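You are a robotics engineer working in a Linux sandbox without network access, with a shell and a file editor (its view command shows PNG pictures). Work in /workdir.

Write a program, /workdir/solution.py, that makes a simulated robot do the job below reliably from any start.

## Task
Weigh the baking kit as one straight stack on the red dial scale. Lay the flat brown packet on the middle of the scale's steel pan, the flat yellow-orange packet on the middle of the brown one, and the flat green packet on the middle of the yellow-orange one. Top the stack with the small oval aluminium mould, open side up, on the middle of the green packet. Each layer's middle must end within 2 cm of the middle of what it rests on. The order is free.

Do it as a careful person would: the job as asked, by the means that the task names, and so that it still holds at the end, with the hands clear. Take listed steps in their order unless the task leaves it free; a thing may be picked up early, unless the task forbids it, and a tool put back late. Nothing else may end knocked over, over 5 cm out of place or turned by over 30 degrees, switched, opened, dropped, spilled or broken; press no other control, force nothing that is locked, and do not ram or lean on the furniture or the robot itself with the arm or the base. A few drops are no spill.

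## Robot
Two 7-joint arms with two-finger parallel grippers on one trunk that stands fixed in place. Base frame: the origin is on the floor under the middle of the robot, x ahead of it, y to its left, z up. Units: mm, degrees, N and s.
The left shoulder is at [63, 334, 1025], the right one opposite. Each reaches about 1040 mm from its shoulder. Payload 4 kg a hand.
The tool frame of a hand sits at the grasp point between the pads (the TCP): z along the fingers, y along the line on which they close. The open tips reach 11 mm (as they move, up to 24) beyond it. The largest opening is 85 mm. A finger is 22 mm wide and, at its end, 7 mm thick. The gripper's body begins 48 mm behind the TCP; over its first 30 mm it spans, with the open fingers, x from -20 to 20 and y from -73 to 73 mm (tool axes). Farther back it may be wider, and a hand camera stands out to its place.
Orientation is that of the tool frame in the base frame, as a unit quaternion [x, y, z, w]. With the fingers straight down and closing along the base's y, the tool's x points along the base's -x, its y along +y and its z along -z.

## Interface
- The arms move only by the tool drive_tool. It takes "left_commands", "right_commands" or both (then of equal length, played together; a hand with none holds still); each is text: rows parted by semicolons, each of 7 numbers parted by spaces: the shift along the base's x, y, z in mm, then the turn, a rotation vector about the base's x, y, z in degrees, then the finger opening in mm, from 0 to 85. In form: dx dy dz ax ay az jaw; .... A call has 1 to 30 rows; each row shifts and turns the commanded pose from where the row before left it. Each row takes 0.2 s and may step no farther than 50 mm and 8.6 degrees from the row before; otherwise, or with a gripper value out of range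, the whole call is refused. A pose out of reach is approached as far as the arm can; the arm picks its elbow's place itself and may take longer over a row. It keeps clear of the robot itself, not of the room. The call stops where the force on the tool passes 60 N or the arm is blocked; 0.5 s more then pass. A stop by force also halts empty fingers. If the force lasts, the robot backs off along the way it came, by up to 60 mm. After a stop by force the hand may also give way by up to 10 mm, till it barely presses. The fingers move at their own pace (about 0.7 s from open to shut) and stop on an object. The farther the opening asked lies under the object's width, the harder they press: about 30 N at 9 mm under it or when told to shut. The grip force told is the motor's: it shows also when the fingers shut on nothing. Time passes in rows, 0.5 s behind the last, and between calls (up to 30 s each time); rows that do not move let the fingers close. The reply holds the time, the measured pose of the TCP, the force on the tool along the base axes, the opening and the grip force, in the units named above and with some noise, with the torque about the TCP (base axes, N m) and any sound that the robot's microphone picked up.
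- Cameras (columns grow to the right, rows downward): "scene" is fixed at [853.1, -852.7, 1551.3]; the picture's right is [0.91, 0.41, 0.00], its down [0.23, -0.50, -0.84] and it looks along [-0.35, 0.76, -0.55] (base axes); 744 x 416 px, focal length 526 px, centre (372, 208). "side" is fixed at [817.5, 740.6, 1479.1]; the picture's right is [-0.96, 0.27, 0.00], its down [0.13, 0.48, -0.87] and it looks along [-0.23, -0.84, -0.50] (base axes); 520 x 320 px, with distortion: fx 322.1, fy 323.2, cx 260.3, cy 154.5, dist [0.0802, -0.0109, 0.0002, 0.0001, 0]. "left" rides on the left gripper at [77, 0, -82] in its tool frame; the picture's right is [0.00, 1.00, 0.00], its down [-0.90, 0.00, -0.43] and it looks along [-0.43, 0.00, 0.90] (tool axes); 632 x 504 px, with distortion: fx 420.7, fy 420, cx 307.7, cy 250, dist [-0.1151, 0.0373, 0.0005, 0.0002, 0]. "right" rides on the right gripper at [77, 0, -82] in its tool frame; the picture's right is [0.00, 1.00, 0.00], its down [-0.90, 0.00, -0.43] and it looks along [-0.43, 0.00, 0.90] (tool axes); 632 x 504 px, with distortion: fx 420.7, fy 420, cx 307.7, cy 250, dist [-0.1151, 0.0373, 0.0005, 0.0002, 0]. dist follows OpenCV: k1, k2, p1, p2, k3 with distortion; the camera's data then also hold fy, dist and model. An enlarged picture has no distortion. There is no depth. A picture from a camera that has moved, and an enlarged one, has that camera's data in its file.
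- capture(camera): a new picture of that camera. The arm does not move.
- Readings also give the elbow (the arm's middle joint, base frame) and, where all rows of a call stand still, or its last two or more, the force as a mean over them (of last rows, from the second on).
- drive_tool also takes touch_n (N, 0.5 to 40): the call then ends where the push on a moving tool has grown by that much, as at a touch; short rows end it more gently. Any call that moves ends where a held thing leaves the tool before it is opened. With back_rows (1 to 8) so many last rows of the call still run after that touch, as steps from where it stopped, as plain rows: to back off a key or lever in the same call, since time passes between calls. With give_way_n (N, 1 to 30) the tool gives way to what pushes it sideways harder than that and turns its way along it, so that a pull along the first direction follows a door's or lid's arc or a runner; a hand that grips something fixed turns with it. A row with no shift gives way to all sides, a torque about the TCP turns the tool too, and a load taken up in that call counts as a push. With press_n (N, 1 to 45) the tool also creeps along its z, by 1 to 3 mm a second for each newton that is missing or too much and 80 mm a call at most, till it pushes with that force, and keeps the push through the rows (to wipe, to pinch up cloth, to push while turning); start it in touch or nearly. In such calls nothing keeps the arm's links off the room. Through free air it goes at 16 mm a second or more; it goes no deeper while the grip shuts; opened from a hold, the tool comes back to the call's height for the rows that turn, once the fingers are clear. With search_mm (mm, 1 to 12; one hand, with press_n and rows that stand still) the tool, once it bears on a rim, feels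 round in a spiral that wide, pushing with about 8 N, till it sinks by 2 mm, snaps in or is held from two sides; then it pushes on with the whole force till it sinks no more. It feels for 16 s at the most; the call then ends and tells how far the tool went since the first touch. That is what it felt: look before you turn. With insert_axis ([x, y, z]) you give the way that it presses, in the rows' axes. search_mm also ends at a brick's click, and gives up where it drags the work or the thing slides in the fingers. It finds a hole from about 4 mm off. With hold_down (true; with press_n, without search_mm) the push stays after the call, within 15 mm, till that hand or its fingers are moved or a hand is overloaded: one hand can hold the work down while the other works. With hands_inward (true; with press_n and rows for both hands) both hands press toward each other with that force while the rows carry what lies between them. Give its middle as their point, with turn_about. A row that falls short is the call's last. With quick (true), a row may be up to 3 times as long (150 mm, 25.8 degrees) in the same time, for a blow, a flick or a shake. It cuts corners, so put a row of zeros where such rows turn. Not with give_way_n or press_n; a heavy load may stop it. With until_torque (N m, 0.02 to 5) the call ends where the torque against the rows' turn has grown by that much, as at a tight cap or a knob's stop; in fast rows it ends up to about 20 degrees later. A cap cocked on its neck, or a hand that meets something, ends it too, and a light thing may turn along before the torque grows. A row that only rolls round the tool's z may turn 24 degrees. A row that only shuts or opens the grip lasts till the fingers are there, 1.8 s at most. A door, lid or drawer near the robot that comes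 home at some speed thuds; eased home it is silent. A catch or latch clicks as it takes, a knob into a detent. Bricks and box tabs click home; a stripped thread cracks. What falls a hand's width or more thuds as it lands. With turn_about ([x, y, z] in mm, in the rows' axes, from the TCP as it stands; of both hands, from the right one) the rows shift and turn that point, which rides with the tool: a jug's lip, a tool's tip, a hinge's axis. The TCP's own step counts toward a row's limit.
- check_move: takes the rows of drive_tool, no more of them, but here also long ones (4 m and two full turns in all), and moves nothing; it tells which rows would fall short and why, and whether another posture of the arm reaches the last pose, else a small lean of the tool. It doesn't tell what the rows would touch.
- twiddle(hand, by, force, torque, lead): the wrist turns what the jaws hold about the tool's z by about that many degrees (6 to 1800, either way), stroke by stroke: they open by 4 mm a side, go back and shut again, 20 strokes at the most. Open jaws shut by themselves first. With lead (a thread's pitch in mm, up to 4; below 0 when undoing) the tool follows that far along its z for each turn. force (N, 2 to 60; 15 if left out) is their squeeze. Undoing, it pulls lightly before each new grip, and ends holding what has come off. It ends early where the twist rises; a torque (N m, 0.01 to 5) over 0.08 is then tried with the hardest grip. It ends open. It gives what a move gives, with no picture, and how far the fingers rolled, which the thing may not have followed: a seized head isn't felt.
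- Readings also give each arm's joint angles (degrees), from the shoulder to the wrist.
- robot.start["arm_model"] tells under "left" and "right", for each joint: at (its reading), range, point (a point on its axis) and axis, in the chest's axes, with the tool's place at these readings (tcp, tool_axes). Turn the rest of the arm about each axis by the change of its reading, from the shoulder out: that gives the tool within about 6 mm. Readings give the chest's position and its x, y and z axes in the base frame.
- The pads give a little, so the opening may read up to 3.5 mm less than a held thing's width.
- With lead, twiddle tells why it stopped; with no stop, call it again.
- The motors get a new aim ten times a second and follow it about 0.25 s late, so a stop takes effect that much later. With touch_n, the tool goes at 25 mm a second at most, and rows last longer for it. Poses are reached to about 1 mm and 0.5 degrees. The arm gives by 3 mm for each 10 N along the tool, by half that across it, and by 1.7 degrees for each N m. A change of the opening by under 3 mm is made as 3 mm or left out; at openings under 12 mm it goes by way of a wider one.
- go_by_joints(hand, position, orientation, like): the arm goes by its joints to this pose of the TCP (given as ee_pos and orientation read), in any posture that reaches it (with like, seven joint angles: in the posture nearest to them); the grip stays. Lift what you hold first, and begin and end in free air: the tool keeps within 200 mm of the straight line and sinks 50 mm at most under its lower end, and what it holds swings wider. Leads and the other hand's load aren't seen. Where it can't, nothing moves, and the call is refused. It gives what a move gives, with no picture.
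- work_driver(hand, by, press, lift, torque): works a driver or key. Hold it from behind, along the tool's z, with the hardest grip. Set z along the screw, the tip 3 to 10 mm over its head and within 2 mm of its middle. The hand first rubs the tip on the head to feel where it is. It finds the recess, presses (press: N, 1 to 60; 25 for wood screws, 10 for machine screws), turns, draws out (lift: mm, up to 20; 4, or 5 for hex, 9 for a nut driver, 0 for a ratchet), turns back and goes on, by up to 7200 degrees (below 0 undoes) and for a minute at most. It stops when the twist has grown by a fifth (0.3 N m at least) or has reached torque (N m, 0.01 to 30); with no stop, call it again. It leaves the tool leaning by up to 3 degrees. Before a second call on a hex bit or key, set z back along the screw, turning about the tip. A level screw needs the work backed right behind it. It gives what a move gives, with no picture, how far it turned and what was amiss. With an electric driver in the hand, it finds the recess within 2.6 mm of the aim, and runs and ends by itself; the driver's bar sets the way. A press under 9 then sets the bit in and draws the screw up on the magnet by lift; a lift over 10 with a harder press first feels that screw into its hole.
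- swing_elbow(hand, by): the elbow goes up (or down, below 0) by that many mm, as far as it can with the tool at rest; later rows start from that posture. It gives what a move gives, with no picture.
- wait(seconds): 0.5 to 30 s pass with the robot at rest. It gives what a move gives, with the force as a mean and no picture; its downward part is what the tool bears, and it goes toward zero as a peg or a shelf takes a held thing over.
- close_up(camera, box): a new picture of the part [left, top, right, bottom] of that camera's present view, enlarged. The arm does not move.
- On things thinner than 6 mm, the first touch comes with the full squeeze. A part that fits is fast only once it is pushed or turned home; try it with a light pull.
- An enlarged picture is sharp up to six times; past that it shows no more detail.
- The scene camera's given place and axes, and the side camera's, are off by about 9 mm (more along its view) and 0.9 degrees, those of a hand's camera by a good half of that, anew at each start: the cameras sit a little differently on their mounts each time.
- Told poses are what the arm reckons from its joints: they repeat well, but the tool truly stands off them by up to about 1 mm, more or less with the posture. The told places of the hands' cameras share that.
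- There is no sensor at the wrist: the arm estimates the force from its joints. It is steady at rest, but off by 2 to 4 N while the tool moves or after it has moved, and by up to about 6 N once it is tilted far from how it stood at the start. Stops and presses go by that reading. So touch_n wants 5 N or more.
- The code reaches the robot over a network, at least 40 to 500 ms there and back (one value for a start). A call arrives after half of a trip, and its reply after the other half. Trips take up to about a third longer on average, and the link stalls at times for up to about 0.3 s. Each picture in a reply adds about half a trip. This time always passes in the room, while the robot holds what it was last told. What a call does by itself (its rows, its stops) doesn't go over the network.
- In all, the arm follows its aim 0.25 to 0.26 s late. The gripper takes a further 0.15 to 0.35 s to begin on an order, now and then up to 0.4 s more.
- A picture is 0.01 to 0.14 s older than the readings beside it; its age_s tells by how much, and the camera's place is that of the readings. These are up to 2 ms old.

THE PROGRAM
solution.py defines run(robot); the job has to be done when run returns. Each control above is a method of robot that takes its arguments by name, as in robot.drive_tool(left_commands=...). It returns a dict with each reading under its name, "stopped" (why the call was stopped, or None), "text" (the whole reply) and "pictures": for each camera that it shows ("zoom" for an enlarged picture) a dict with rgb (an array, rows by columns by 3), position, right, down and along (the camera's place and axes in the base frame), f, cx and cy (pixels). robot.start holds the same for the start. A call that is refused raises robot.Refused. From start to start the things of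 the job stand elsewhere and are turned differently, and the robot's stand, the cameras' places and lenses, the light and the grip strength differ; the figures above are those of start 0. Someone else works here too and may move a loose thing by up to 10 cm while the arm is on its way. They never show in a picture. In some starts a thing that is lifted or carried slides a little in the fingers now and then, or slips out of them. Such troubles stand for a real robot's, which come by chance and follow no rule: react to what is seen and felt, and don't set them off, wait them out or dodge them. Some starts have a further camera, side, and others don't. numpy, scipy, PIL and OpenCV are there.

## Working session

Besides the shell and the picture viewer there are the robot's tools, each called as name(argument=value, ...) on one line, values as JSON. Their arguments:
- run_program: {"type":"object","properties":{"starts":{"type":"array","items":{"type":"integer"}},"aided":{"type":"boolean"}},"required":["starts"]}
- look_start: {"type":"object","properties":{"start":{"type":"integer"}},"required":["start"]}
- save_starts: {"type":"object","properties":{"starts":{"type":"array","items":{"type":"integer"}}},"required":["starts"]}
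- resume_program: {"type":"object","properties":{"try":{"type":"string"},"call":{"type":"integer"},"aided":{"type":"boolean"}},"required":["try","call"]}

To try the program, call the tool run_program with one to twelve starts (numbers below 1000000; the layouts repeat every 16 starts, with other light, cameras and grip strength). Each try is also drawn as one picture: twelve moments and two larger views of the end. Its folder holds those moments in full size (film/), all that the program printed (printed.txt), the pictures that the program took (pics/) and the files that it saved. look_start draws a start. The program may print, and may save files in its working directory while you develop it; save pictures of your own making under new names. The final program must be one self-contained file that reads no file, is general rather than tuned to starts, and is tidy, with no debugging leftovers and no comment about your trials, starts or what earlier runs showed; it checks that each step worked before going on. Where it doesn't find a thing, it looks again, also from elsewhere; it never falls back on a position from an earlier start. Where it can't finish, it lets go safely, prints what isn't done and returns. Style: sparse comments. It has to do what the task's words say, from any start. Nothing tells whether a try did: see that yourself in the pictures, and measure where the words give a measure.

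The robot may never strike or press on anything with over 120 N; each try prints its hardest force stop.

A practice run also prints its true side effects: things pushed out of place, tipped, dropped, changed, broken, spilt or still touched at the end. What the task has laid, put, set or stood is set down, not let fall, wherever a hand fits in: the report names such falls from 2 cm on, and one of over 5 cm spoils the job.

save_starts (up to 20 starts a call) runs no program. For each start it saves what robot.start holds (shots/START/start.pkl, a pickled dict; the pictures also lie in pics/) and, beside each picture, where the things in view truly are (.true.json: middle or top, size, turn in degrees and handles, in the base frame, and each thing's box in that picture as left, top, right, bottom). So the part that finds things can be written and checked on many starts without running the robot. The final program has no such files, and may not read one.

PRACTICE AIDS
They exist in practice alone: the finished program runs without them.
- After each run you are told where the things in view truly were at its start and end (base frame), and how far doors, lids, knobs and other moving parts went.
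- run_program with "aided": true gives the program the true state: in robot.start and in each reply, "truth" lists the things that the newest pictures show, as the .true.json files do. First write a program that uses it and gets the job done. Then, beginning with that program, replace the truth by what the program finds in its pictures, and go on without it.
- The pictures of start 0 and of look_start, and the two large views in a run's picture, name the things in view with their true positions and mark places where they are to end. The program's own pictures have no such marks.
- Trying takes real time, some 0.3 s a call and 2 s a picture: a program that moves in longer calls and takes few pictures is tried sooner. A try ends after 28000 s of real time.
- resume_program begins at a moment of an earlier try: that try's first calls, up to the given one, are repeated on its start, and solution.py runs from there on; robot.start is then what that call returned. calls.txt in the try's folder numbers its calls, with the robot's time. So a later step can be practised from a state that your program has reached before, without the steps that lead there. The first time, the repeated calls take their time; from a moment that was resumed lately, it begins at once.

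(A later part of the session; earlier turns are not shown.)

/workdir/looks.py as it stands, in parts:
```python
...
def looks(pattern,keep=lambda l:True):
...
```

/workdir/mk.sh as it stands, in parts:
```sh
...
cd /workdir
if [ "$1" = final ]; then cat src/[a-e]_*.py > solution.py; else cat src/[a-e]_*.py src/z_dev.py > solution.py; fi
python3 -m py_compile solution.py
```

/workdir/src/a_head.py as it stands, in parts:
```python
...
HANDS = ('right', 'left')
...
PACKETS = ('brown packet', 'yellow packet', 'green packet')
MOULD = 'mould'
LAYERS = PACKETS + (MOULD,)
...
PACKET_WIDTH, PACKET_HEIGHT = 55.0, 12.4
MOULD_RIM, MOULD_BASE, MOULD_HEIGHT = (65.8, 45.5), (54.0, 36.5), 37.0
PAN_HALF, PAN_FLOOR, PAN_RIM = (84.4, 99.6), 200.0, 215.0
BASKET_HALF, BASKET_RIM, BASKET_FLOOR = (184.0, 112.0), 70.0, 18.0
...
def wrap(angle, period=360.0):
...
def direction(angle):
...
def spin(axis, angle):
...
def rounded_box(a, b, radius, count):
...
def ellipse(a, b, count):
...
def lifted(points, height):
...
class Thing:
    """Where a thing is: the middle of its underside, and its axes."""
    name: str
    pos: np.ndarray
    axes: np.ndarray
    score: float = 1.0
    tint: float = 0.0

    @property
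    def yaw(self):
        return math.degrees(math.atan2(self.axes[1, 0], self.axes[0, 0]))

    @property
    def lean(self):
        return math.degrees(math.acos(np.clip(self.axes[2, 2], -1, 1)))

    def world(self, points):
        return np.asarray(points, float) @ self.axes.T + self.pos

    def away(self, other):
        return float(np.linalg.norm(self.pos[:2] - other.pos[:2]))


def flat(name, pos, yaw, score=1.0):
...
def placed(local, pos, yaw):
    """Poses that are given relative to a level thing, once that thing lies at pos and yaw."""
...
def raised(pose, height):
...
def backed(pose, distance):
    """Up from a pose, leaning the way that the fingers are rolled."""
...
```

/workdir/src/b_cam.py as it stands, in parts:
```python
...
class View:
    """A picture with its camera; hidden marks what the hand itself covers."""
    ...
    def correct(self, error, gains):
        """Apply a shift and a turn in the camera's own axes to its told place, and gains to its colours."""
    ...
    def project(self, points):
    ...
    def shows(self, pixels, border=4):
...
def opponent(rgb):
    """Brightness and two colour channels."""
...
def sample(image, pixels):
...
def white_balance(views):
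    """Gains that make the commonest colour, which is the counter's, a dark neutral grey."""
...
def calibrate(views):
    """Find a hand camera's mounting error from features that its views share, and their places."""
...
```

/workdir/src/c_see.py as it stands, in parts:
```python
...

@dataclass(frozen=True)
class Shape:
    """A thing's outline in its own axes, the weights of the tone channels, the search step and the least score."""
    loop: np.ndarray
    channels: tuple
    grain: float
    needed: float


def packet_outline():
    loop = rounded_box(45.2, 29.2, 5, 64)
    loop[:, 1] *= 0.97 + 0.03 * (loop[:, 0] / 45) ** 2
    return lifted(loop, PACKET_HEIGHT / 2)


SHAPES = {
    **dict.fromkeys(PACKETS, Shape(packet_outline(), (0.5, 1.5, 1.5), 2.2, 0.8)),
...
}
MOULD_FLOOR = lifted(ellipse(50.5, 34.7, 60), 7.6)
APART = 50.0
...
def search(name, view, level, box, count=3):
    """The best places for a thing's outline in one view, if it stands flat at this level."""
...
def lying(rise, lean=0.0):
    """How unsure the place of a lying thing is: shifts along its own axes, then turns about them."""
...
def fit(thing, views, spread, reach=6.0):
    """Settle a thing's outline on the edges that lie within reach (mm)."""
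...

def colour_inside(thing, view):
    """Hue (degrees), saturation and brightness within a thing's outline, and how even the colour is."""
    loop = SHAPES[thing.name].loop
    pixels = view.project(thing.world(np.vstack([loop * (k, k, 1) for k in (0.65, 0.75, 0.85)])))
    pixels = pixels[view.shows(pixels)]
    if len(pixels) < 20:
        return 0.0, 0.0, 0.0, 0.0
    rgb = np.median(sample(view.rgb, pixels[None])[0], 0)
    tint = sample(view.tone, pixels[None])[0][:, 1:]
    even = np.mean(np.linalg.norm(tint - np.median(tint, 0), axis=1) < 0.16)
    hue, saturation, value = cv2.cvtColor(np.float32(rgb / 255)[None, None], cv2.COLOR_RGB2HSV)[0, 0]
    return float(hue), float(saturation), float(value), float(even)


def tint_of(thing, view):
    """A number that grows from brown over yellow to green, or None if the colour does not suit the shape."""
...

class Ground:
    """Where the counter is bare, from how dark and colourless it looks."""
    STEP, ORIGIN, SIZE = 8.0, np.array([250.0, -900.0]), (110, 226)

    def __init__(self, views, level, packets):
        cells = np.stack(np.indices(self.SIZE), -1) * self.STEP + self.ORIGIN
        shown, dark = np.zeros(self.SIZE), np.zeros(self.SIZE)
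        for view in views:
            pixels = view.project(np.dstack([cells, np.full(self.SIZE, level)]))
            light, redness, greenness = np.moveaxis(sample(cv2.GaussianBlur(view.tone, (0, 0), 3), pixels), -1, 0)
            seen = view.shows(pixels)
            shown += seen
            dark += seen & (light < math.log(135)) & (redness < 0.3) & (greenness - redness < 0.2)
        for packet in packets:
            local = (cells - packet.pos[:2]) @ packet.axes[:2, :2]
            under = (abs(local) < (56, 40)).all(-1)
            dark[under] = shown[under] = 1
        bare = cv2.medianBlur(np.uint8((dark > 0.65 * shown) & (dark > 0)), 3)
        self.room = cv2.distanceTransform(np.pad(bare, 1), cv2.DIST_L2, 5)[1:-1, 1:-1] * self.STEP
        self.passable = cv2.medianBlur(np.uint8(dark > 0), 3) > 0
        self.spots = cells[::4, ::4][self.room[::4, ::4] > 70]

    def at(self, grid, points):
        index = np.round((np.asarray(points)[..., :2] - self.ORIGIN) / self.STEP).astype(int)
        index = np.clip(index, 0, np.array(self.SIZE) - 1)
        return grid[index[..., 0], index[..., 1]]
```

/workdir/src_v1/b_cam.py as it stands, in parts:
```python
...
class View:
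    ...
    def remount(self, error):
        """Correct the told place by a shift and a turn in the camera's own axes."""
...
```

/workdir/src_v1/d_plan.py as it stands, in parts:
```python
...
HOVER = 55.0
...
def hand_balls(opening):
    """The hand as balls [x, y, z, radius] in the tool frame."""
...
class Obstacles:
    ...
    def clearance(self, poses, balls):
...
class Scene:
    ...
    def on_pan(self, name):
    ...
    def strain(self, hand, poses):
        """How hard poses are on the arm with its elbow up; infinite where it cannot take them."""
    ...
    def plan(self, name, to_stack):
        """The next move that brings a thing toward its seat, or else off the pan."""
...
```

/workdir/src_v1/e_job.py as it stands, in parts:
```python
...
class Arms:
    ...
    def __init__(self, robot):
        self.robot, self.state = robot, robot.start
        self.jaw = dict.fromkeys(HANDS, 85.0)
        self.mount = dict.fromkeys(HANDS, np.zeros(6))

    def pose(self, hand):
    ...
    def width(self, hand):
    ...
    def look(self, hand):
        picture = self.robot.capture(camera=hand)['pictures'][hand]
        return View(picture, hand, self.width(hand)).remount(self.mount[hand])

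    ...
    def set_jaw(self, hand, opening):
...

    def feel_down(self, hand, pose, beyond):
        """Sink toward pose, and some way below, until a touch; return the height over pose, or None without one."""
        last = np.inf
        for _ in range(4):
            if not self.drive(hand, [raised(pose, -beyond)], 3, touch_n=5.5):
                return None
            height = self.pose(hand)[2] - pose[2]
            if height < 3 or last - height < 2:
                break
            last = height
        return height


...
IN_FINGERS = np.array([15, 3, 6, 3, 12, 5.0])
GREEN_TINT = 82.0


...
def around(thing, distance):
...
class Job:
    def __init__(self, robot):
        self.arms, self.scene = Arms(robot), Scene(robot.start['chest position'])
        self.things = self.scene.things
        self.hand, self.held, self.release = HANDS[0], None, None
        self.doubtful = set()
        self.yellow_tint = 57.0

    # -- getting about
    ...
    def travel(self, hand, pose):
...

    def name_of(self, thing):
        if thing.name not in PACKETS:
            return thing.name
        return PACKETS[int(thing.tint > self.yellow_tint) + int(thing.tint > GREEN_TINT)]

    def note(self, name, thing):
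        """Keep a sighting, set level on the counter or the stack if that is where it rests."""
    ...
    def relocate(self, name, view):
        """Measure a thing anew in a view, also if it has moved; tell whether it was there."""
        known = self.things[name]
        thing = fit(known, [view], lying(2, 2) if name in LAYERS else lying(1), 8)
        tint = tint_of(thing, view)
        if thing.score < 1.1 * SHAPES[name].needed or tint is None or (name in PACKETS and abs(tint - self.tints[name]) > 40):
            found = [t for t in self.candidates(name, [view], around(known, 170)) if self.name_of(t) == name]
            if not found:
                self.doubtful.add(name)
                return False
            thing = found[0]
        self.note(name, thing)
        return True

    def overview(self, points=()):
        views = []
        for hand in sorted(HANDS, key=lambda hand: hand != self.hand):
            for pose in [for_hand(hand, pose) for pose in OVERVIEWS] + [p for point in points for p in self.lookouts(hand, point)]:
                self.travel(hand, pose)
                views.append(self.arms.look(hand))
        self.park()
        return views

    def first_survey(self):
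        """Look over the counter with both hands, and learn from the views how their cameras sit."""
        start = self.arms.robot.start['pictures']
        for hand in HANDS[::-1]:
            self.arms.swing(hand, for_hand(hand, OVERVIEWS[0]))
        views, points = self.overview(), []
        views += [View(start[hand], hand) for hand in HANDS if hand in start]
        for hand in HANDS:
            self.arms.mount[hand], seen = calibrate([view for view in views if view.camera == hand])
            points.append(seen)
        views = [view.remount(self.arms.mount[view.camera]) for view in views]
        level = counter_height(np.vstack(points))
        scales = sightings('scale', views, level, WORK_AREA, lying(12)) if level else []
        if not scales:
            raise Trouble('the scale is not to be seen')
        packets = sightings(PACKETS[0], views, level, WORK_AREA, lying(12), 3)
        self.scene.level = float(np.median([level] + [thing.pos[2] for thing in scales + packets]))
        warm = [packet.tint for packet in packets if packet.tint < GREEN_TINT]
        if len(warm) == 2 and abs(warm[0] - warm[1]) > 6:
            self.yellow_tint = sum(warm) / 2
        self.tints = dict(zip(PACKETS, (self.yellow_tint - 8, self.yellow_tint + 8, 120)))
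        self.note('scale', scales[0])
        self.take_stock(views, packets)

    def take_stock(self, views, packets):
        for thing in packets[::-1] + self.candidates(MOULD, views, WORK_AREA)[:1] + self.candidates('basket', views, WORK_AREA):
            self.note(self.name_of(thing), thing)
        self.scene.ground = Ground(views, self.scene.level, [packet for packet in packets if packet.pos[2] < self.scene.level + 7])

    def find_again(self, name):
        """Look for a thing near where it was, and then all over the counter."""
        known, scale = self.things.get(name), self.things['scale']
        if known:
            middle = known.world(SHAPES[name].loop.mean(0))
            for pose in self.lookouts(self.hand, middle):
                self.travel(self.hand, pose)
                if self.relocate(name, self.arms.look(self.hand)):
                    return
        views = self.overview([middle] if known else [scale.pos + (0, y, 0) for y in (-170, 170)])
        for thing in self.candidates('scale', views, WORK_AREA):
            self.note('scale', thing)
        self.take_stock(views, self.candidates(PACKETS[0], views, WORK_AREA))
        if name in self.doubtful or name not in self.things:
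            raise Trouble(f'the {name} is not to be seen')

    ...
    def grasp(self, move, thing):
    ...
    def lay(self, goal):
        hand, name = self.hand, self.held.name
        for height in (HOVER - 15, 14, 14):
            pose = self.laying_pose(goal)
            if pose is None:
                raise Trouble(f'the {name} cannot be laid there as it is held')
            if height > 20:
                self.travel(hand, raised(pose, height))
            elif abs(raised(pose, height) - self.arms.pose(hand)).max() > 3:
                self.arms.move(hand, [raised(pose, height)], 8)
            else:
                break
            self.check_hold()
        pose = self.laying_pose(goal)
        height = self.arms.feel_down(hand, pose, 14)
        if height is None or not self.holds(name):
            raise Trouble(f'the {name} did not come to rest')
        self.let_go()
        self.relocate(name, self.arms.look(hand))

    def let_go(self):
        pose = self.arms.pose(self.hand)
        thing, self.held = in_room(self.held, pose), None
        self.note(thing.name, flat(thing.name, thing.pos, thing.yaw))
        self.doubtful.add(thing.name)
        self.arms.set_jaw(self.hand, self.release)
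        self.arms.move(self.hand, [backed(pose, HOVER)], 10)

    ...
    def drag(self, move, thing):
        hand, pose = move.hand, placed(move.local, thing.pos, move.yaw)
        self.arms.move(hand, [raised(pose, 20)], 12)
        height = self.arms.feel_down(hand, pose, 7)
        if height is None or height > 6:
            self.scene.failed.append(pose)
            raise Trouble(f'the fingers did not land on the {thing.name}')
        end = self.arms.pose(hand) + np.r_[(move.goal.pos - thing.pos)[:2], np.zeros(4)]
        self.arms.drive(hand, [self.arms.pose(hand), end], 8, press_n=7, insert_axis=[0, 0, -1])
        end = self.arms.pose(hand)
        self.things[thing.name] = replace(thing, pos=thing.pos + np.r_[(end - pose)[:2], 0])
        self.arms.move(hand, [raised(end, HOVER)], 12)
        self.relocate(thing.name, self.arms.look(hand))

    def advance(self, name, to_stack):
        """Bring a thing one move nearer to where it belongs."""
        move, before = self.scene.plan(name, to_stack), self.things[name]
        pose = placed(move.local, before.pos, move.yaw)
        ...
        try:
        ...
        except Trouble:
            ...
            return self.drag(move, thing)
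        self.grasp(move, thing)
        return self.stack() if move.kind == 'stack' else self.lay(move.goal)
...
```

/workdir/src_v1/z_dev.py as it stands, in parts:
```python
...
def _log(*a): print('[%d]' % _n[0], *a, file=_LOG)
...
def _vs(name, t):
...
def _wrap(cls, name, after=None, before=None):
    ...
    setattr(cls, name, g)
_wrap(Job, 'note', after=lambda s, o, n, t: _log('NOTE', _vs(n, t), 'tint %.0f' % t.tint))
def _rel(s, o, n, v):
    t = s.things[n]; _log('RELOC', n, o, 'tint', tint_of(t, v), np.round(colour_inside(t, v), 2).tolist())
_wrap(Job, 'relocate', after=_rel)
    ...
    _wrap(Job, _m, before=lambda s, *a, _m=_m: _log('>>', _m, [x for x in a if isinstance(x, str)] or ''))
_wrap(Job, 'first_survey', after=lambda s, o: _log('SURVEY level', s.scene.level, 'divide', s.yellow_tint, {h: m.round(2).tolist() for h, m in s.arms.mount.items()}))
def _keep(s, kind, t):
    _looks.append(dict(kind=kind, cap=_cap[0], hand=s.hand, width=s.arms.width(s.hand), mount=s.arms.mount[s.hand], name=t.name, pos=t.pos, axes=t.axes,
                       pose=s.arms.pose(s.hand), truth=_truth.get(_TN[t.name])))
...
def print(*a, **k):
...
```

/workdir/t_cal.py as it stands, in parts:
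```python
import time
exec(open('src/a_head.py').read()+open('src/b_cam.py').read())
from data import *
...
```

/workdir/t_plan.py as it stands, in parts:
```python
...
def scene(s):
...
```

```bash
cd /workdir && python3 - <<'EOF'
import re
def edit(p, pairs):
    s=open(p).read()
    for a,b in pairs:
        assert s.count(a)==1,(p,s.count(a),a[:70])
        s=s.replace(a,b)
    open(p,'w').write(s)
def cut(p,a,b):
    s=open(p).read(); i=s.index(a); return s[i:s.index(b,i)]
edit('src/a_head.py',[("    tint: float = 0.0\n","")])
p='src/c_see.py'
edit(p,[(cut(p,'@dataclass(frozen=True)','def packet_outline'),'''@dataclass(frozen=True)
class Shape:
    """How a thing looks, and how it is searched for."""
    loop: np.ndarray  # outline in its own axes
    colour: tuple  # the two colour channels within the outline
    channels: tuple  # how much brightness and those two count at its edge
    grain: float  # search step
    needed: float  # least share of the outline that has to be confirmed


'''),
(cut(p,'SHAPES = {','MOULD_FLOOR'),'''PACKET_LOOP = packet_outline()
SHAPES = {
    **{name: Shape(PACKET_LOOP, colour, (0.5, 1.5, 1.5), 2.2, 0.8)
       for name, colour in zip(PACKETS, ((0.46, 0.36), (0.44, 0.78), (-0.39, 0.56)))},
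    MOULD: Shape(lifted(ellipse(*MOULD_RIM, 72), MOULD_HEIGHT), (0.07, 0.08), (1.5, 1.0, 1.0), 2.5, 0.8),
    'scale': Shape(lifted(rounded_box(*PAN_HALF, 30, 120), PAN_RIM), (0.15, 0.1), (1.5, 0.7, 0.7), 4.0, 0.6),
    'basket': Shape(lifted(ellipse(*BASKET_HALF, 120), BASKET_RIM), (0.89, 0.51), (0.0, 1.5, 0.5), 8.0, 0.4),
}
'''),
(cut(p,'def colour_inside','class Ground'),'''def name_by_colour(thing, view):
    """Which thing of this shape has the colour that is seen within its outline, if any."""
    loop = SHAPES[thing.name].loop
    pixels = view.project(thing.world(np.vstack([loop * (k, k, 1) for k in (0.65, 0.75, 0.85)])))
    pixels = pixels[view.shows(pixels)]
    if len(pixels) < 20:
        return None
    colours = opponent(np.log(sample(view.soft, pixels[None])[0] - GLOW + 4))
    light, *colour = np.median(colours, 0)
    even = np.mean(np.linalg.norm(colours[:, 1:] - colour, axis=1) < 0.25)
    miss, name = min((math.dist(colour, shape.colour), name) for name, shape in SHAPES.items() if shape.loop is loop)
    return name if miss < 0.3 and even > 0.45 and 3.1 < light < 5.4 else None


def sightings(name, views, level, box, spread, count=1):
    """Up to count distinct things of this shape, best first, each confirmed by two views if there are two."""
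    shape, found = SHAPES[name], []
    guesses = [(guess, view) for view in views for guess in search(name, view, level, box, count + 2)]
    for guess, view in sorted(guesses, key=lambda pair: -pair[0].score)[:10 * count]:
        if any(guess.away(other) < (APART if other.score > 0.95 else 8) for _, other in found):
            continue
        thing = fit(guess, [view], spread, 2 * shape.grain + 2)
        thing.name = name_by_colour(thing, view)
        if thing.score < shape.needed or not thing.name:
            continue
        tries = [(fit(thing, [other], lying(1), 8), other) for other in views]
        agreeing = [other for near, other in tries if near.score > 0.8 * shape.needed and near.away(thing) < 14
                    and name_by_colour(near, other) == thing.name]
        if len(agreeing) >= min(2, len(views)):
            thing = fit(thing, agreeing, spread)
            if thing.score > shape.needed:
                found.append((thing.score ** 3 * (2 + math.log(len(agreeing))), thing))
    found = [thing for _, thing in sorted(found, key=lambda pair: -pair[0])]
    return [thing for i, thing in enumerate(found) if all(thing.away(other) > APART for other in found[:i])][:count]


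'''),
("dark += seen & (light < math.log(135)) & (redness < 0.3) & (greenness - redness < 0.2)",
 "dark += seen & (light < math.log(125)) & (redness < 0.3) & (greenness - redness < 0.2)")])
p='src/e_job.py'
edit(p,[
("        self.mount = dict.fromkeys(HANDS, np.zeros(6))\n","        self.corrections = dict.fromkeys(HANDS, ())\n"),
("View(picture, hand, self.width(hand)).remount(self.mount[hand])","View(picture, hand, self.width(hand), *self.corrections[hand])"),
("GREEN_TINT = 82.0\n","WIDE = 74.0\n"),
("        self.yellow_tint = 57.0\n",""),
(cut(p,'    def name_of','    def overview'),'''    def note(self, thing):
        """Keep a sighting, set level on the counter, in the basket or on the stack if that is where it rests."""
        scale, name = self.things.get('scale'), thing.name
        heights = [0, BASKET_FLOOR, *(PAN_FLOOR + PACKET_HEIGHT * np.arange(4))] if name in LAYERS else [0]
        height = min(self.scene.level + np.array(heights), key=lambda z: abs(z - thing.pos[2]))
        if name not in LAYERS or (abs(height - thing.pos[2]) < 5 and thing.lean < 6):
            thing = flat(name, (*thing.pos[:2], height), thing.yaw, thing.score)
        if name == 'scale' and scale and scale.away(thing) > 6:
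            turn = spin('z', wrap(thing.yaw - scale.yaw, 180))
            for layer in [self.things[layer] for layer in LAYERS if self.scene.on_pan(layer)]:
                layer.pos, layer.axes = thing.pos + turn @ (layer.pos - scale.pos), turn @ layer.axes
        self.things[name] = thing
        self.doubtful.discard(name)

    def candidates(self, name, views, box):
        """Things of this shape that lie on the counter, in the basket or on the pan."""
        level, count = self.scene.level, 4 if name in PACKETS else 1
        if name not in LAYERS:
            return sightings(name, views, level, box, lying(1))
        found = sightings(name, views, level + (12 if name == MOULD else 4), box, lying(10, 3), count)
        found += sightings(name, views, level + PAN_FLOOR + 18, around(self.things['scale'], 90), lying(14, 5), count)
        return sorted((thing for thing in found if thing.pos[2] > level - 6), key=lambda thing: -round(thing.score, 1))

    def relocate(self, name, view):
        """Measure a thing anew in a view, also if it has moved; tell whether it was there."""
        known = self.things[name]
        thing = fit(known, [view], lying(2, 2) if name in LAYERS else lying(1), 8)
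        if thing.score < 1.1 * SHAPES[name].needed or name_by_colour(thing, view) != name:
            thing = next((t for t in self.candidates(name, [view], around(known, 170)) if t.name == name), None)
        if thing:
            self.note(thing)
        else:
            self.doubtful.add(name)
        return thing is not None

    def inspect(self, hand, name, pose, opening):
        """Look at a thing from just above a pose at it, so that the fingers hide little; tell whether it is there."""
        obstacles = self.scene.obstacles()
        for up, back, jaw in ((0, 0, WIDE), (0, 40, WIDE), (0, 80, opening), (45, 0, WIDE), (55, 110, opening), (0, 0, opening)):
            above = backed(pose, HOVER + up) - np.r_[back * direction(pose[3]), 0, 0, 0]
            if np.isfinite(self.scene.strain(hand, above[None])) and obstacles.clearance(above[None], hand_balls(jaw)) > 8:
                break
        self.arms.jaw[hand] = min(jaw, self.arms.jaw[hand])
        self.travel(hand, above)
        self.arms.open_to(hand, jaw)
        return self.relocate(name, self.arms.look(hand))

'''),
(cut(p,'        for hand in HANDS:\n            self.arms.mount','        level = counter_height'),'''        for hand in HANDS:
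            own = [view for view in views if view.hand == hand]
            error, seen = calibrate(own)
            points.append(seen)
            self.arms.corrections[hand] = error, white_balance(own)
            for view in own:
                view.correct(*self.arms.corrections[hand])
'''),
(cut(p,'        warm = [','        self.take_stock(views, packets)'),"        self.note(scales[0])\n"),
("self.note(self.name_of(thing), thing)","self.note(thing)"),
("self.note('scale', thing)","self.note(thing)"),
("self.note(thing.name, flat(thing.name, thing.pos, thing.yaw))","self.note(flat(thing.name, thing.pos, thing.yaw))"),
('''    def feel_down(''','''    def open_to(self, hand, opening):
        if abs(self.width(hand) - opening) > 3:
            self.set_jaw(hand, opening)

    def feel_down('''),
('''        self.let_go()
        self.relocate(name, self.arms.look(hand))
''','''        self.let_go()
        self.inspect(hand, name, raised(pose, height), self.release)
'''),
('''        self.arms.move(hand, [raised(end, HOVER)], 12)
        self.relocate(thing.name, self.arms.look(hand))
''','''        self.arms.move(hand, [raised(end, HOVER)], 12)
        self.inspect(hand, thing.name, end, move.opening)
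'''),
(cut(p,'        move, before = self.scene.plan','        self.grasp(move, thing)'),'''        self.doubtful.add(name)
        move, before = self.scene.plan(name, to_stack), self.things[name]
        pose = placed(move.local, before.pos, move.yaw)
        self.scene.failed.append(pose)
        if not self.inspect(move.hand, name, pose, move.opening):
            return
        self.scene.failed.pop()
        thing = self.things[name]
        turn = wrap(thing.yaw - before.yaw, 180)
        if math.dist(thing.pos, before.pos) > 8 or abs(turn) > 6:
            return
        move.yaw += turn
        self.doubtful.add(name)
        self.arms.open_to(move.hand, move.opening)
        self.travel(move.hand, backed(pose, HOVER))
        if move.kind == 'drag':
            return self.drag(move, thing)
'''),
])
p='src/z_dev.py'
edit(p,[("_wrap(Job, 'note', after=lambda s, o, n, t: _log('NOTE', _vs(n, t), 'tint %.0f' % t.tint))","_wrap(Job, 'note', after=lambda s, o, t: _log('NOTE', _vs(t.name, t)))"),
("_log('RELOC', n, o, 'tint', tint_of(t, v), np.round(colour_inside(t, v), 2).tolist())","_log('RELOC', n, o)"),
("'divide', s.yellow_tint, {h: m.round(2).tolist() for h, m in s.arms.mount.items()}","{h: m[0].round(2).tolist() for h, m in s.arms.corrections.items()}, [m[1].round(2).tolist() for m in s.arms.corrections.values()]"),
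("mount=s.arms.mount[s.hand]","mount=s.arms.corrections[s.hand][0]")])
EOF
./mk.sh
cat > t_mould.py <<'EOF'
from looks import *
for l in looks(sys.argv[1],lambda l:l['name']==MOULD):
    if l['true'] is None: continue
    sp=IN_FINGERS=np.array([15,3,6,3,12,5.]) if l['kind']=='held' else lying(2,2)
    t=fit(l['thing'],[l['view']],sp,8); c=t.world((0,0,18.5))-l['true'].world((0,0,18.5))
    print(l['file'][14:],l['kind'],l['width'],c,'yaw %.1f lean %.1f true %s s %.2f'%(wrap(t.yaw-l['true'].yaw,180),t.lean,l['tilt'],t.score),name_by_colour(t,l['view']))
EOF
python3 t_mould.py '0*'
```

```text
010_start33/pics/124_left.png free 36.0 [-0.4 -0.3  1.3] yaw 1.1 lean 1.0 true 0 s 1.00 mould
010_start33/pics/129_left.png held 7.1 [-0.   0.6  0.5] yaw 3.0 lean 2.1 true 1 s 1.00 mould
010_start33/pics/133_left.png held 7.1 [ 0.1 -1.1 -0.2] yaw 3.4 lean 4.5 true 7 s 1.00 mould
010_start33/pics/135_left.png held 7.1 [-0.1 -0.9  0.2] yaw 3.1 lean 6.2 true 9 s 1.00 mould
010_start33/pics/140_left.png free 36.0 [-1.5  0.5  1.2] yaw 0.9 lean 0.7 true 0 s 1.00 mould
010_start33/pics/146_right.png free 36.0 [-2.   0.8 -0.9] yaw 0.7 lean 0.5 true 0 s 1.00 mould
010_start33/pics/151_right.png held 7.1 [-0.3 -1.  -2.3] yaw 2.1 lean 1.0 true 1 s 0.93 mould
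010_start33/pics/155_right.png held 7.1 [ 2.3  1.6 -1.8] yaw 3.0 lean 3.4 true 6 s 0.91 mould
010_start33/pics/158_right.png held 7.1 [ 2.1  0.9 -1.8] yaw 2.2 lean 5.0 true 8 s 0.88 mould
010_start33/pics/160_right.png held 7.1 [ 2.7  1.3 -1.2] yaw 2.8 lean 5.3 true 8 s 0.91 mould
010_start33/pics/164_right.png free 36.0 [-0.4  0.9  0.1] yaw 1.5 lean 0.6 true 0 s 0.94 mould
010_start33/pics/168_right.png free 85.3 [-0.9  2.3  0.8] yaw 2.2 lean 0.8 true 0 s 0.90 mould
010_start34/pics/117_left.png free 36.0 [ 0.2 -0.2 -1.6] yaw -0.1 lean 0.4 true 0 s 1.00 mould
010_start34/pics/122_left.png held 6.8 [-0.1 -0.4 -3.5] yaw 3.8 lean 2.9 true 1 s 0.95 mould
010_start34/pics/126_left.png held 6.8 [ 0.7 -0.2 -3.7] yaw 3.2 lean 3.6 true 7 s 0.95 mould
010_start34/pics/128_left.png held 6.8 [ 1.5 -0.3 -4.2] yaw 3.9 lean 5.5 true 9 s 0.95 mould
010_start34/pics/133_left.png free 36.0 [-0.2 -0.1 -0.3] yaw -0.0 lean 0.4 true 0 s 1.00 mould
010_start34/pics/136_left.png free 36.0 [ 0.1  0.2 -0.8] yaw -0.8 lean 0.6 true 0 s 1.00 mould
010_start34/pics/142_left.png held 7.2 [ 0.9 -0.4 -3.3] yaw 1.1 lean 0.3 true 1 s 0.95 mould
010_start34/pics/145_left.png held 7.2 [ 1.2 -0.9 -2.9] yaw 1.0 lean 2.1 true 4 s 0.95 mould
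010_start34/pics/147_left.png held 7.2 [ 1.1 -0.9 -2.7] yaw 1.2 lean 5.1 true 7 s 0.95 mould
010_start34/pics/152_left.png free 36.0 [ 0.2 -0.2 -0.5] yaw -0.3 lean 0.6 true 0 s 1.00 mould
010_start34/pics/158_right.png free 36.0 [ 0.6 -1.   2.8] yaw 1.1 lean 0.9 true 0 s 1.00 mould
010_start34/pics/163_right.png held 7.6 [ 0.3 -1.2  1.4] yaw 1.3 lean 1.3 true 2 s 1.00 mould
010_start34/pics/167_right.png held 7.6 [ 1.3 -0.8  2.1] yaw 1.9 lean 3.8 true 5 s 1.00 mould
010_start34/pics/170_right.png held 7.6 [2.2 0.1 1.4] yaw 1.4 lean 4.6 true 7 s 1.00 mould
010_start34/pics/172_right.png held 7.6 [ 0.6 -0.6  2.1] yaw 0.9 lean 6.1 true 7 s 1.00 mould
010_start34/pics/177_right.png free 36.0 [ 0.3 -0.9  1.8] yaw 1.8 lean 0.6 true 0 s 0.95 mould
010_start34/pics/180_right.png free 85.0 [-0.5 -0.1  2.5] yaw 0.7 lean 0.5 true 0 s 0.94 mould
010_start35/pics/129_left.png free 36.0 [-1.   0.4 -3.8] yaw 0.7 lean 0.6 true 0 s 1.00 mould
010_start35/pics/134_left.png held 7.6 [-0.3 -0.5 -6. ] yaw -2.6 lean 1.5 true 1 s 1.00 mould
010_start35/pics/138_left.png held 6.8 [ 0.1 -0.  -5.4] yaw -4.8 lean 4.8 true 8 s 1.00 mould
010_start35/pics/140_left.png held 6.8 [ 0.5 -0.6 -5.7] yaw -4.1 lean 5.6 true 9 s 1.00 mould
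010_start35/pics/144_left.png free 36.0 [-0.1  0.2 -6.3] yaw -3.3 lean 3.9 true 0 s 1.00 mould
```

run_program(starts=[35,36,37,38,39,40], aided=true)

```text
start 35: the program ran to its end; ended at 305 s after 183 calls; force stops 0; side effects: none; picture: runs/011_start35/film.png
truly, at the start (base frame, mm): cornstarch packet middle [836.0, -374.0, 886.0], turned 0.0 degrees; dial scale pan top [810.0, -200.0, 1080.0], turned -90.0 degrees; muscovado packet middle [561.0, -103.0, 886.0], turned 0.0 degrees; pandan packet middle [645.0, 36.0, 886.0], turned 0.0 degrees; llanera mould middle [789.0, 280.0, 916.0], turned 0.0 degrees; scale pan middle [810.0, -200.0, 1081.0], slid to -0.0 (shut -3.0, open 24.0)
truly, at the end (base frame, mm): cornstarch packet middle [813.0, -199.0, 1086.0], turned 89.0 degrees; dial scale pan top [810.0, -200.0, 1079.0], turned -90.0 degrees; muscovado packet middle [813.0, -197.0, 1098.0], turned -91.0 degrees; pandan packet middle [813.0, -198.0, 1110.0], turned -91.0 degrees; llanera mould middle [814.0, -199.0, 1135.0], turned 1.0 degrees; scale pan middle [810.0, -200.0, 1079.0], slid to 1.2 (shut -3.0, open 24.0); ribbed canister middle [724.0, 760.0, 1004.0], turned 0.0 degrees; turf mat middle [799.0, 530.0, 886.0], turned 0.0 degrees; wooden kitchen sign middle [945.0, 565.0, 1083.0], turned -10.0 degrees; rattan basket middle [789.0, 280.0, 933.0], turned -6.0 degrees; dial scale middle [807.0, -200.0, 962.0], turned -90.0 degrees; ribbed canister middle [829.0, 760.0, 1004.0], turned 0.0 degrees
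truly, parts that move: scale pan slides from -3 (shut) to 24 (open) mm: -0 at the start, -0 to 6.7 on the way, 1.2 at the end
Trouble: the green packet did not come to rest
Trouble: the right hand did not get there: stopped in row 4 (right hand): the held thing left the tool; the commanded pose is now 
Done: the packets and the mould are stacked on the scale.

start 36: the program ran to its end; ended at 245 s after 166 calls; force stops 0; side effects: none; picture: runs/011_start36/film.png
truly, at the start (base frame, mm): cornstarch packet middle [607.0, -307.0, 886.0], turned 0.0 degrees; dial scale pan top [810.0, -250.0, 1080.0], turned -90.0 degrees; muscovado packet middle [636.0, -196.0, 886.0], turned 0.0 degrees; pandan packet middle [839.0, 79.0, 886.0], turned 0.0 degrees; llanera mould middle [740.0, 308.0, 916.0], turned 0.0 degrees
truly, at the end (base frame, mm): cornstarch packet middle [811.0, -250.0, 1086.0], turned 90.0 degrees; dial scale pan top [810.0, -250.0, 1079.0], turned -90.0 degrees; muscovado packet middle [813.0, -249.0, 1098.0], turned -89.0 degrees; pandan packet middle [813.0, -249.0, 1110.0], turned -90.0 degrees; llanera mould middle [814.0, -250.0, 1135.0], turned 1.0 degrees; scale pan middle [810.0, -250.0, 1079.0], slid to 1.2 (shut -3.0, open 24.0); wooden kitchen sign middle [896.0, 593.0, 1083.0], turned -10.0 degrees; rattan basket middle [740.0, 308.0, 933.0], turned -6.0 degrees; turf mat middle [750.0, 558.0, 886.0], turned 0.0 degrees; ribbed canister middle [675.0, 788.0, 1004.0], turned 0.0 degrees; dial scale middle [807.0, -250.0, 962.0], turned -90.0 degrees; ribbed canister middle [780.0, 788.0, 1004.0], turned 0.0 degrees
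truly, parts that move: scale pan slides from -3 (shut) to 24 (open) mm: -0 at the start, -0 to 5.1 on the way, 1.2 at the end
Done: the packets and the mould are stacked on the scale.

start 37: the program ran to its end; ended at 193 s after 152 calls; force stops 0; side effects: none; picture: runs/011_start37/film.png
truly, at the start (base frame, mm): cornstarch packet middle [644.0, -299.0, 886.0], turned 0.0 degrees; dial scale pan top [810.0, -300.0, 1080.0], turned -90.0 degrees; muscovado packet middle [519.0, -343.0, 886.0], turned 0.0 degrees; pandan packet middle [686.0, -96.0, 886.0], turned 0.0 degrees; llanera mould middle [771.0, 180.0, 916.0], turned 0.0 degrees; rattan basket middle [771.0, 180.0, 933.0], turned -6.0 degrees
truly, at the end (base frame, mm): cornstarch packet middle [812.0, -299.0, 1086.0], turned 90.0 degrees; dial scale pan top [810.0, -300.0, 1079.0], turned -90.0 degrees; muscovado packet middle [813.0, -299.0, 1099.0], turned -90.0 degrees; pandan packet middle [814.0, -300.0, 1111.0], turned -90.0 degrees; llanera mould middle [771.0, 180.0, 916.0], turned 0.0 degrees; scale pan middle [810.0, -300.0, 1080.0], slid to 0.8 (shut -3.0, open 24.0); ribbed canister middle [706.0, 660.0, 1004.0], turned 0.0 degrees; dial scale middle [807.0, -300.0, 962.0], turned -90.0 degrees; wooden kitchen sign middle [927.0, 465.0, 1083.0], turned -10.0 degrees; turf mat middle [781.0, 430.0, 886.0], turned 0.0 degrees
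truly, parts that move: scale pan slides from -3 (shut) to 24 (open) mm: -0 at the start, -0 to 3.3 on the way, 0.8 at the end
Trouble: the right hand did not get there: out of reach
Trouble: the right hand did not get there: out of reach
Trouble: the right hand did not get there: it fell short
Trouble: the right hand did not get there: out of reach
Not done: mould

start 38: the program ran to its end; ended at 310 s after 162 calls; force stops 0; side effects: none; picture: runs/011_start38/film.png
truly, at the start (base frame, mm): cornstarch packet middle [688.0, -151.0, 886.0], turned 0.0 degrees; dial scale pan top [810.0, -250.0, 1080.0], turned -90.0 degrees; muscovado packet middle [544.0, -113.0, 886.0], turned 0.0 degrees; pandan packet middle [740.0, 15.0, 886.0], turned 0.0 degrees; llanera mould middle [671.0, 230.0, 916.0], turned 0.0 degrees; rattan basket middle [671.0, 230.0, 933.0], turned -6.0 degrees
truly, at the end (base frame, mm): cornstarch packet middle [810.0, -250.0, 1086.0], turned -91.0 degrees; dial scale pan top [810.0, -250.0, 1079.0], turned -90.0 degrees; muscovado packet middle [811.0, -249.0, 1098.0], turned -91.0 degrees; pandan packet middle [811.0, -250.0, 1110.0], turned -92.0 degrees; llanera mould middle [810.0, -250.0, 1135.0], turned -1.0 degrees; wooden kitchen sign middle [827.0, 515.0, 1083.0], turned -10.0 degrees; ribbed canister middle [606.0, 710.0, 1004.0], turned 0.0 degrees; scale pan middle [810.0, -250.0, 1079.0], slid to 1.2 (shut -3.0, open 24.0); ribbed canister middle [711.0, 710.0, 1004.0], turned 0.0 degrees; turf mat middle [681.0, 480.0, 886.0], turned 0.0 degrees; dial scale middle [807.0, -250.0, 962.0], turned -90.0 degrees; rattan basket middle [671.0, 230.0, 933.0], turned -6.0 degrees
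truly, parts that move: scale pan slides from -3 (shut) to 24 (open) mm: -0 at the start, -0 to 5 on the way, 1.2 at the end
Trouble: the fingers did not land on the green packet
Done: the packets and the mould are stacked on the scale.

start 39: the program ran to its end; ended at 314 s after 209 calls; force stops 0; side effects: none; picture: runs/011_start39/film.png
truly, at the start (base frame, mm): cornstarch packet middle [663.0, -381.0, 886.0], turned 0.0 degrees; dial scale pan top [810.0, -200.0, 1080.0], turned -90.0 degrees; muscovado packet middle [637.0, -63.0, 886.0], turned 0.0 degrees; pandan packet middle [757.0, -25.0, 886.0], turned 0.0 degrees; llanera mould middle [740.0, 320.0, 916.0], turned 0.0 degrees
truly, at the end (base frame, mm): cornstarch packet middle [812.0, -200.0, 1086.0], turned -90.0 degrees; dial scale pan top [810.0, -200.0, 1079.0], turned -90.0 degrees; muscovado packet middle [813.0, -200.0, 1098.0], turned -90.0 degrees; pandan packet middle [814.0, -201.0, 1110.0], turned -90.0 degrees; llanera mould middle [815.0, -203.0, 1135.0], turned -1.0 degrees; scale pan middle [810.0, -200.0, 1079.0], slid to 1.2 (shut -3.0, open 24.0); rattan basket middle [740.0, 320.0, 933.0], turned -6.0 degrees; wooden kitchen sign middle [896.0, 605.0, 1083.0], turned -10.0 degrees; turf mat middle [750.0, 570.0, 886.0], turned 0.0 degrees; ribbed canister middle [675.0, 800.0, 1004.0], turned 0.0 degrees; dial scale middle [807.0, -200.0, 962.0], turned -90.0 degrees; ribbed canister middle [780.0, 800.0, 1004.0], turned 0.0 degrees
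truly, parts that move: scale pan slides from -3 (shut) to 24 (open) mm: -0 at the start, -0 to 4.3 on the way, 1.2 at the end
Trouble: the right hand did not get there: stopped in row 16 (right hand): the held thing left the tool; the commanded pose is now
Trouble: the right hand did not get there: stopped in row 6 (right hand): the held thing left the tool; the commanded pose is now 
Trouble: the right hand did not get there: stopped in row 24 (right hand): the held thing left the tool; the commanded pose is now
Trouble: the left hand did not get there: stopped in row 6 (left hand): the held thing left the tool; the commanded pose is now th
Done: the packets and the mould are stacked on the scale.

start 40: the program ran to its end; ended at 313 s after 217 calls; force stops 0; side effects: none; picture: runs/011_start40/film.png
truly, at the start (base frame, mm): cornstarch packet middle [630.0, -468.0, 886.0], turned 0.0 degrees; dial scale pan top [810.0, -250.0, 1080.0], turned -90.0 degrees; muscovado packet middle [680.0, -140.0, 886.0], turned 0.0 degrees; pandan packet middle [792.0, -107.0, 886.0], turned 0.0 degrees; llanera mould middle [740.0, 272.0, 916.0], turned 0.0 degrees
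truly, at the end (base frame, mm): cornstarch packet middle [809.0, -249.0, 1086.0], turned 74.0 degrees; dial scale pan top [810.0, -250.0, 1079.0], turned -90.0 degrees; muscovado packet middle [811.0, -249.0, 1098.0], turned -106.0 degrees; pandan packet middle [812.0, -250.0, 1110.0], turned 74.0 degrees; llanera mould middle [811.0, -251.0, 1135.0], turned -16.0 degrees; scale pan middle [810.0, -250.0, 1079.0], slid to 1.2 (shut -3.0, open 24.0); ribbed canister middle [675.0, 752.0, 1004.0], turned 0.0 degrees; wooden kitchen sign middle [896.0, 557.0, 1083.0], turned -10.0 degrees; turf mat middle [750.0, 522.0, 886.0], turned 0.0 degrees; ribbed canister middle [780.0, 752.0, 1004.0], turned 0.0 degrees; dial scale middle [807.0, -250.0, 962.0], turned -90.0 degrees; rattan basket middle [740.0, 272.0, 933.0], turned -6.0 degrees
truly, parts that move: scale pan slides from -3 (shut) to 24 (open) mm: -0 at the start, -0 to 4.3 on the way, 1.2 at the end
Trouble: the right hand did not get there: stopped in row 11 (right hand): the held thing left the tool; the commanded pose is now
Trouble: the right hand did not get there: stopped in row 24 (right hand): the held thing left the tool; the commanded pose is now
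Trouble: the right hand did not get there: stopped in row 11 (right hand): the held thing left the tool; the commanded pose is now
Done: the packets and the mould are stacked on the scale.
```

```bash
cd /workdir && grep -n "" runs/011_start37/log.txt | tail -n +118 | cut -c1-260 | head -60
```

```text
118:[86] RELOC green packet True
119:[87]    drive r [690.  -96.2 973.1   0.2  14.9   0.3] w 26.0 0.0 F [-0.7, 0.8, -1.6] q [176, -59, 106, 59, 67, 84, -51] t 138.3   
120:[88]    drive r [688.5 -94.7 938.4   0.2  14.9  -0. ] w 26.0 0.0 F [-1.2, 0.1, -0.6] q [175, -61, 107, 63, 69, 81, -54] t 139.5   
121:[89]    drive r [689.2 -95.6 917.6   0.2  14.9  -0. ] w 26.0 0.1 F [-0.5, 0.7, 2.0] q [174, -62, 108, 65, 70, 79, -56] t 142.0 {'touch_n': 5.5} stopped in row 9 (right hand): the force on the tool changed by as much as was asked; the commanded pose now lie
122:[89] FEEL -0.8627107869607471
123:[90]    drive r [658.  -67.7 917.7   0.1  15.5  -0.1] w 26.0 0.2 F [1.6, -2.4, 7.8] q [176, -60, 108, 70, 70, 78, -62] t 144.1 {'press_n': 7}  
124:[91]    drive r [656.1 -68.8 967.2   0.2  15.3   0.4] w 26.0 0.2 F [-1.3, 0.8, -2.1] q [175, -66, 89, 66, 82, 93, -62] t 147.4   
125:[92]    drive r [656.1 -68.7 967.4   0.2  15.3   0.4] w 26.0 0.0 F [-1.3, 0.8, -2.1] q [175, -66, 89, 66, 82, 93, -62] t 148.2   
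126:[92] TROUBLE the right hand did not get there: it fell short
127:[92] >> withdraw 
128:[92] >> find_again ['green packet']
129:[92] ROUTE [[599.0, -92.0, 1076.0, 24.0, 32.0, 0.0]]
130:[94]    drive r [ 597.9  -92.2 1075.3   24.6   32.4   -0.3] w 26.0 0.1 F [-0.7, 1.5, -1.9] q [157, -58, 72, 92, 82, 84, -52] t 149.8   
131:[95] NOTE green packet [653.5 -67.1 880.1] yaw -89.8 lean 0.2 s1.00 ERR [-0.5  0.9  0.1] yaw 0.2 truetilt 0
132:[95] RELOC green packet True
133:[95] PLAN ('green packet', True) stack right c1 [-6.4  0.  23.7  0.  42.   0. ] 74.0 90.20604200590249 None
134:[95] ROUTE [[654.0, -74.0, 958.0, 90.0, 42.0, 0.0]]
135:[97]    drive r [654.3 -73.6 958.1  90.1  41.8   0.4] w 26.0 0.0 F [-1.2, 0.2, -0.4] q [159, -89, 61, 67, 72, 86, 40] t 152.4   
136:[98]    drive r [654.2 -73.5 958.2  90.   41.8   0.3] w 74.3 0.1 F [-1.6, 0.7, -0.2] q [159, -88, 61, 67, 72, 86, 40] t 154.0   
137:[99] NOTE green packet [653.7 -68.4 879.8] yaw -89.8 lean 0.1 s1.00 ERR [-0.3 -0.4 -0.2] yaw 0.2 truetilt 0
138:[99] RELOC green packet True
139:[100]    drive r [652.9 -74.9 938.5  90.2  41.9  -0.1] w 74.3 0.1 F [-2.3, -0.3, -0.1] q [158, -90, 62, 69, 72, 84, 40] t 155.2   
140:[101]    drive r [653.8 -75.2 898.1  90.1  41.9   0.1] w 74.3 0.0 F [-0.3, 0.9, 0.8] q [157, -94, 64, 71, 75, 82, 41] t 159.2 {'touch_n': 5.5} stopped in row 17 (right hand): the force on the tool changed by as much as was asked; the commanded pose now lie
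141:[101] FEEL -0.2999999999999545
142:[102]    drive r [653.1 -74.4 902.6  90.2  41.9  -0.1] w 74.3 0.1 F [0.3, -1.4, -0.6] q [158, -94, 63, 71, 75, 82, 41] t 160.2   
143:[103]    drive r [653.1 -74.4 902.7  90.2  41.9  -0.1] w 55.2 18.8 F [0.3, -1.5, -0.6] q [158, -94, 63, 71, 75, 82, 41] t 161.6   
144:[104]    drive r [654.  -74.4 958.9  90.2  41.7  -0.1] w 55.2 19.3 F [-0.1, -0.3, -2.1] q [159, -88, 62, 68, 71, 85, 40] t 163.4   
145:[105] HELD green packet [654.4 -69.2 935.4] yaw 90.1 lean 2.7 s0.86 ERR [ 0.4 -1.5 -0.6] yaw 0.1 truetilt 0 local [-11.7   0.4  21. ]
146:[105] >> stack 
147:[105] ROUTE [[608.0, -220.0, 1129.0, -0.0, 39.0, -0.0], [668.0, -298.0, 1238.0, -0.0, 39.0, -0.0]]
148:[107]    drive r [ 667.2 -298.9 1238.2    0.1   39.2   -0.1] w 55.2 19.0 F [-1.0, 1.0, -2.7] q [142, -48, 66, 69, 83, 94, -42] t 169.3   
149:[108] HELD green packet [ 671.5 -298.8 1214.5] yaw 0.2 lean 0.5 s0.86 ERR [-2.5  0.2 -0.5] yaw 0.2 truetilt 3 local [-11.6  -0.2  21.1]
150:[108] NOTE scale [ 810.1 -299.   880.4] yaw -0.0 lean 0.0 s0.97
151:[108] RELOC scale True
152:[108] NOTE yellow packet [ 813.7 -297.8 1092.5] yaw -0.3 lean 0.6 s1.00 ERR [-0.4  1.2 -0.5] yaw -0.3 truetilt 0
153:[108] RELOC yellow packet True
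154:[108] >> lay 
155:[108] ROUTE [[808.0, -298.0, 1168.0, -0.0, 39.0, -0.0]]
156:[110]    drive r [ 808.4 -297.9 1167.6   -0.4   39.2   -0.2] w 55.2 19.4 F [-1.3, 0.3, -0.8] q [158, -58, 79, 49, 92, 85, -31] t 171.7   
157:[111] HELD green packet [ 812.8 -298.6 1143.8] yaw -0.2 lean 0.8 s0.86 ERR [-2.3  0.4 -1.2] yaw -0.2 truetilt 3 local [-11.6   0.6  21.3]
158:[112]    drive r [ 808.  -297.5 1141.5   -0.8   38.1   -0.2] w 55.2 19.2 F [-1.7, 0.3, -1.0] q [156, -59, 80, 53, 92, 84, -33] t 173.5   
159:[113] HELD green packet [ 811.8 -297.6 1117.4] yaw -0.6 lean 0.7 s0.86 ERR [-2.2  1.4 -0.6] yaw 0.4 truetilt 4 local [-11.9  -0.1  21.3]
160:[114]    drive r [ 807.7 -298.9 1125.3   -0.8   38.9   -0.6] w 55.2 19.3 F [-0.4, 1.0, 2.2] q [154, -60, 80, 58, 93, 82, -36] t 176.2 {'touch_n': 5.5} stopped in row 9 (right hand): the force on the tool changed by as much as was asked; the commanded pose 
161:[114] FEEL -2.9783544017368513
162:[114] NOTE green packet [ 811.8 -299.1 1101.3] yaw -0.6 lean 0.0 s1.00 ERR [ -2.2  -0.1 -16.7] yaw 0.4 truetilt 4
163:[115]    drive r [ 807.6 -298.9 1124.5   -0.4   38.4   -0.7] w 74.3 0.1 F [-1.9, 0.9, -0.7] q [155, -60, 80, 57, 92, 82, -35] t 177.5   
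164:[116]    drive r [ 807.5 -297.9 1180.6   -0.9   38.9   -0.4] w 74.3 0.0 F [-1.2, 1.7, -1.5] q [159, -56, 80, 46, 91, 86, -29] t 179.3   
165:[117] NOTE green packet [ 812.6 -299.  1104.6] yaw -0.2 lean 0.1 s1.00 ERR [-1.4  1.  -0.4] yaw -0.2 truetilt 0
166:[117] RELOC green packet True
167:[117] PLAN ('mould', True) stack right c16 [-11.4 -41.3  35.1   0.   42.   13.7] 36.0 -0.478730753536113 None
168:[117] ROUTE [[759.0, 126.0, 1046.0, -0.0, 42.0, 14.0], [759.0, 126.0, 986.0, -0.0, 42.0, 14.0]]
169:[118]   check right hand would fall short: row 7, 8, 9, 10, 11, 12 (row 7: joint 1 at its end (1 is at the shoulder); short by 17.0 mm and 1.0 degrees; another posture of the arm reaches the last pose)
170:[118] TROUBLE the right hand did not get there: out of reach
171:[118] >> withdraw 
172:[118] >> find_again ['mould']
173:[118] ROUTE [[666.0, 104.0, 1104.0, 36.0, 45.0, 0.0]]
174:[119]   check right hand would fall short: row 11 (row 11: joint 1 at its end (1 is at the shoulder); short by 41.0 mm and 3.0 degrees; another posture of the arm reaches the last pose)
175:[119] TROUBLE the right hand did not get there: out of reach
176:[119] >> withdraw 
177:[119] >> find_again ['mould']
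```

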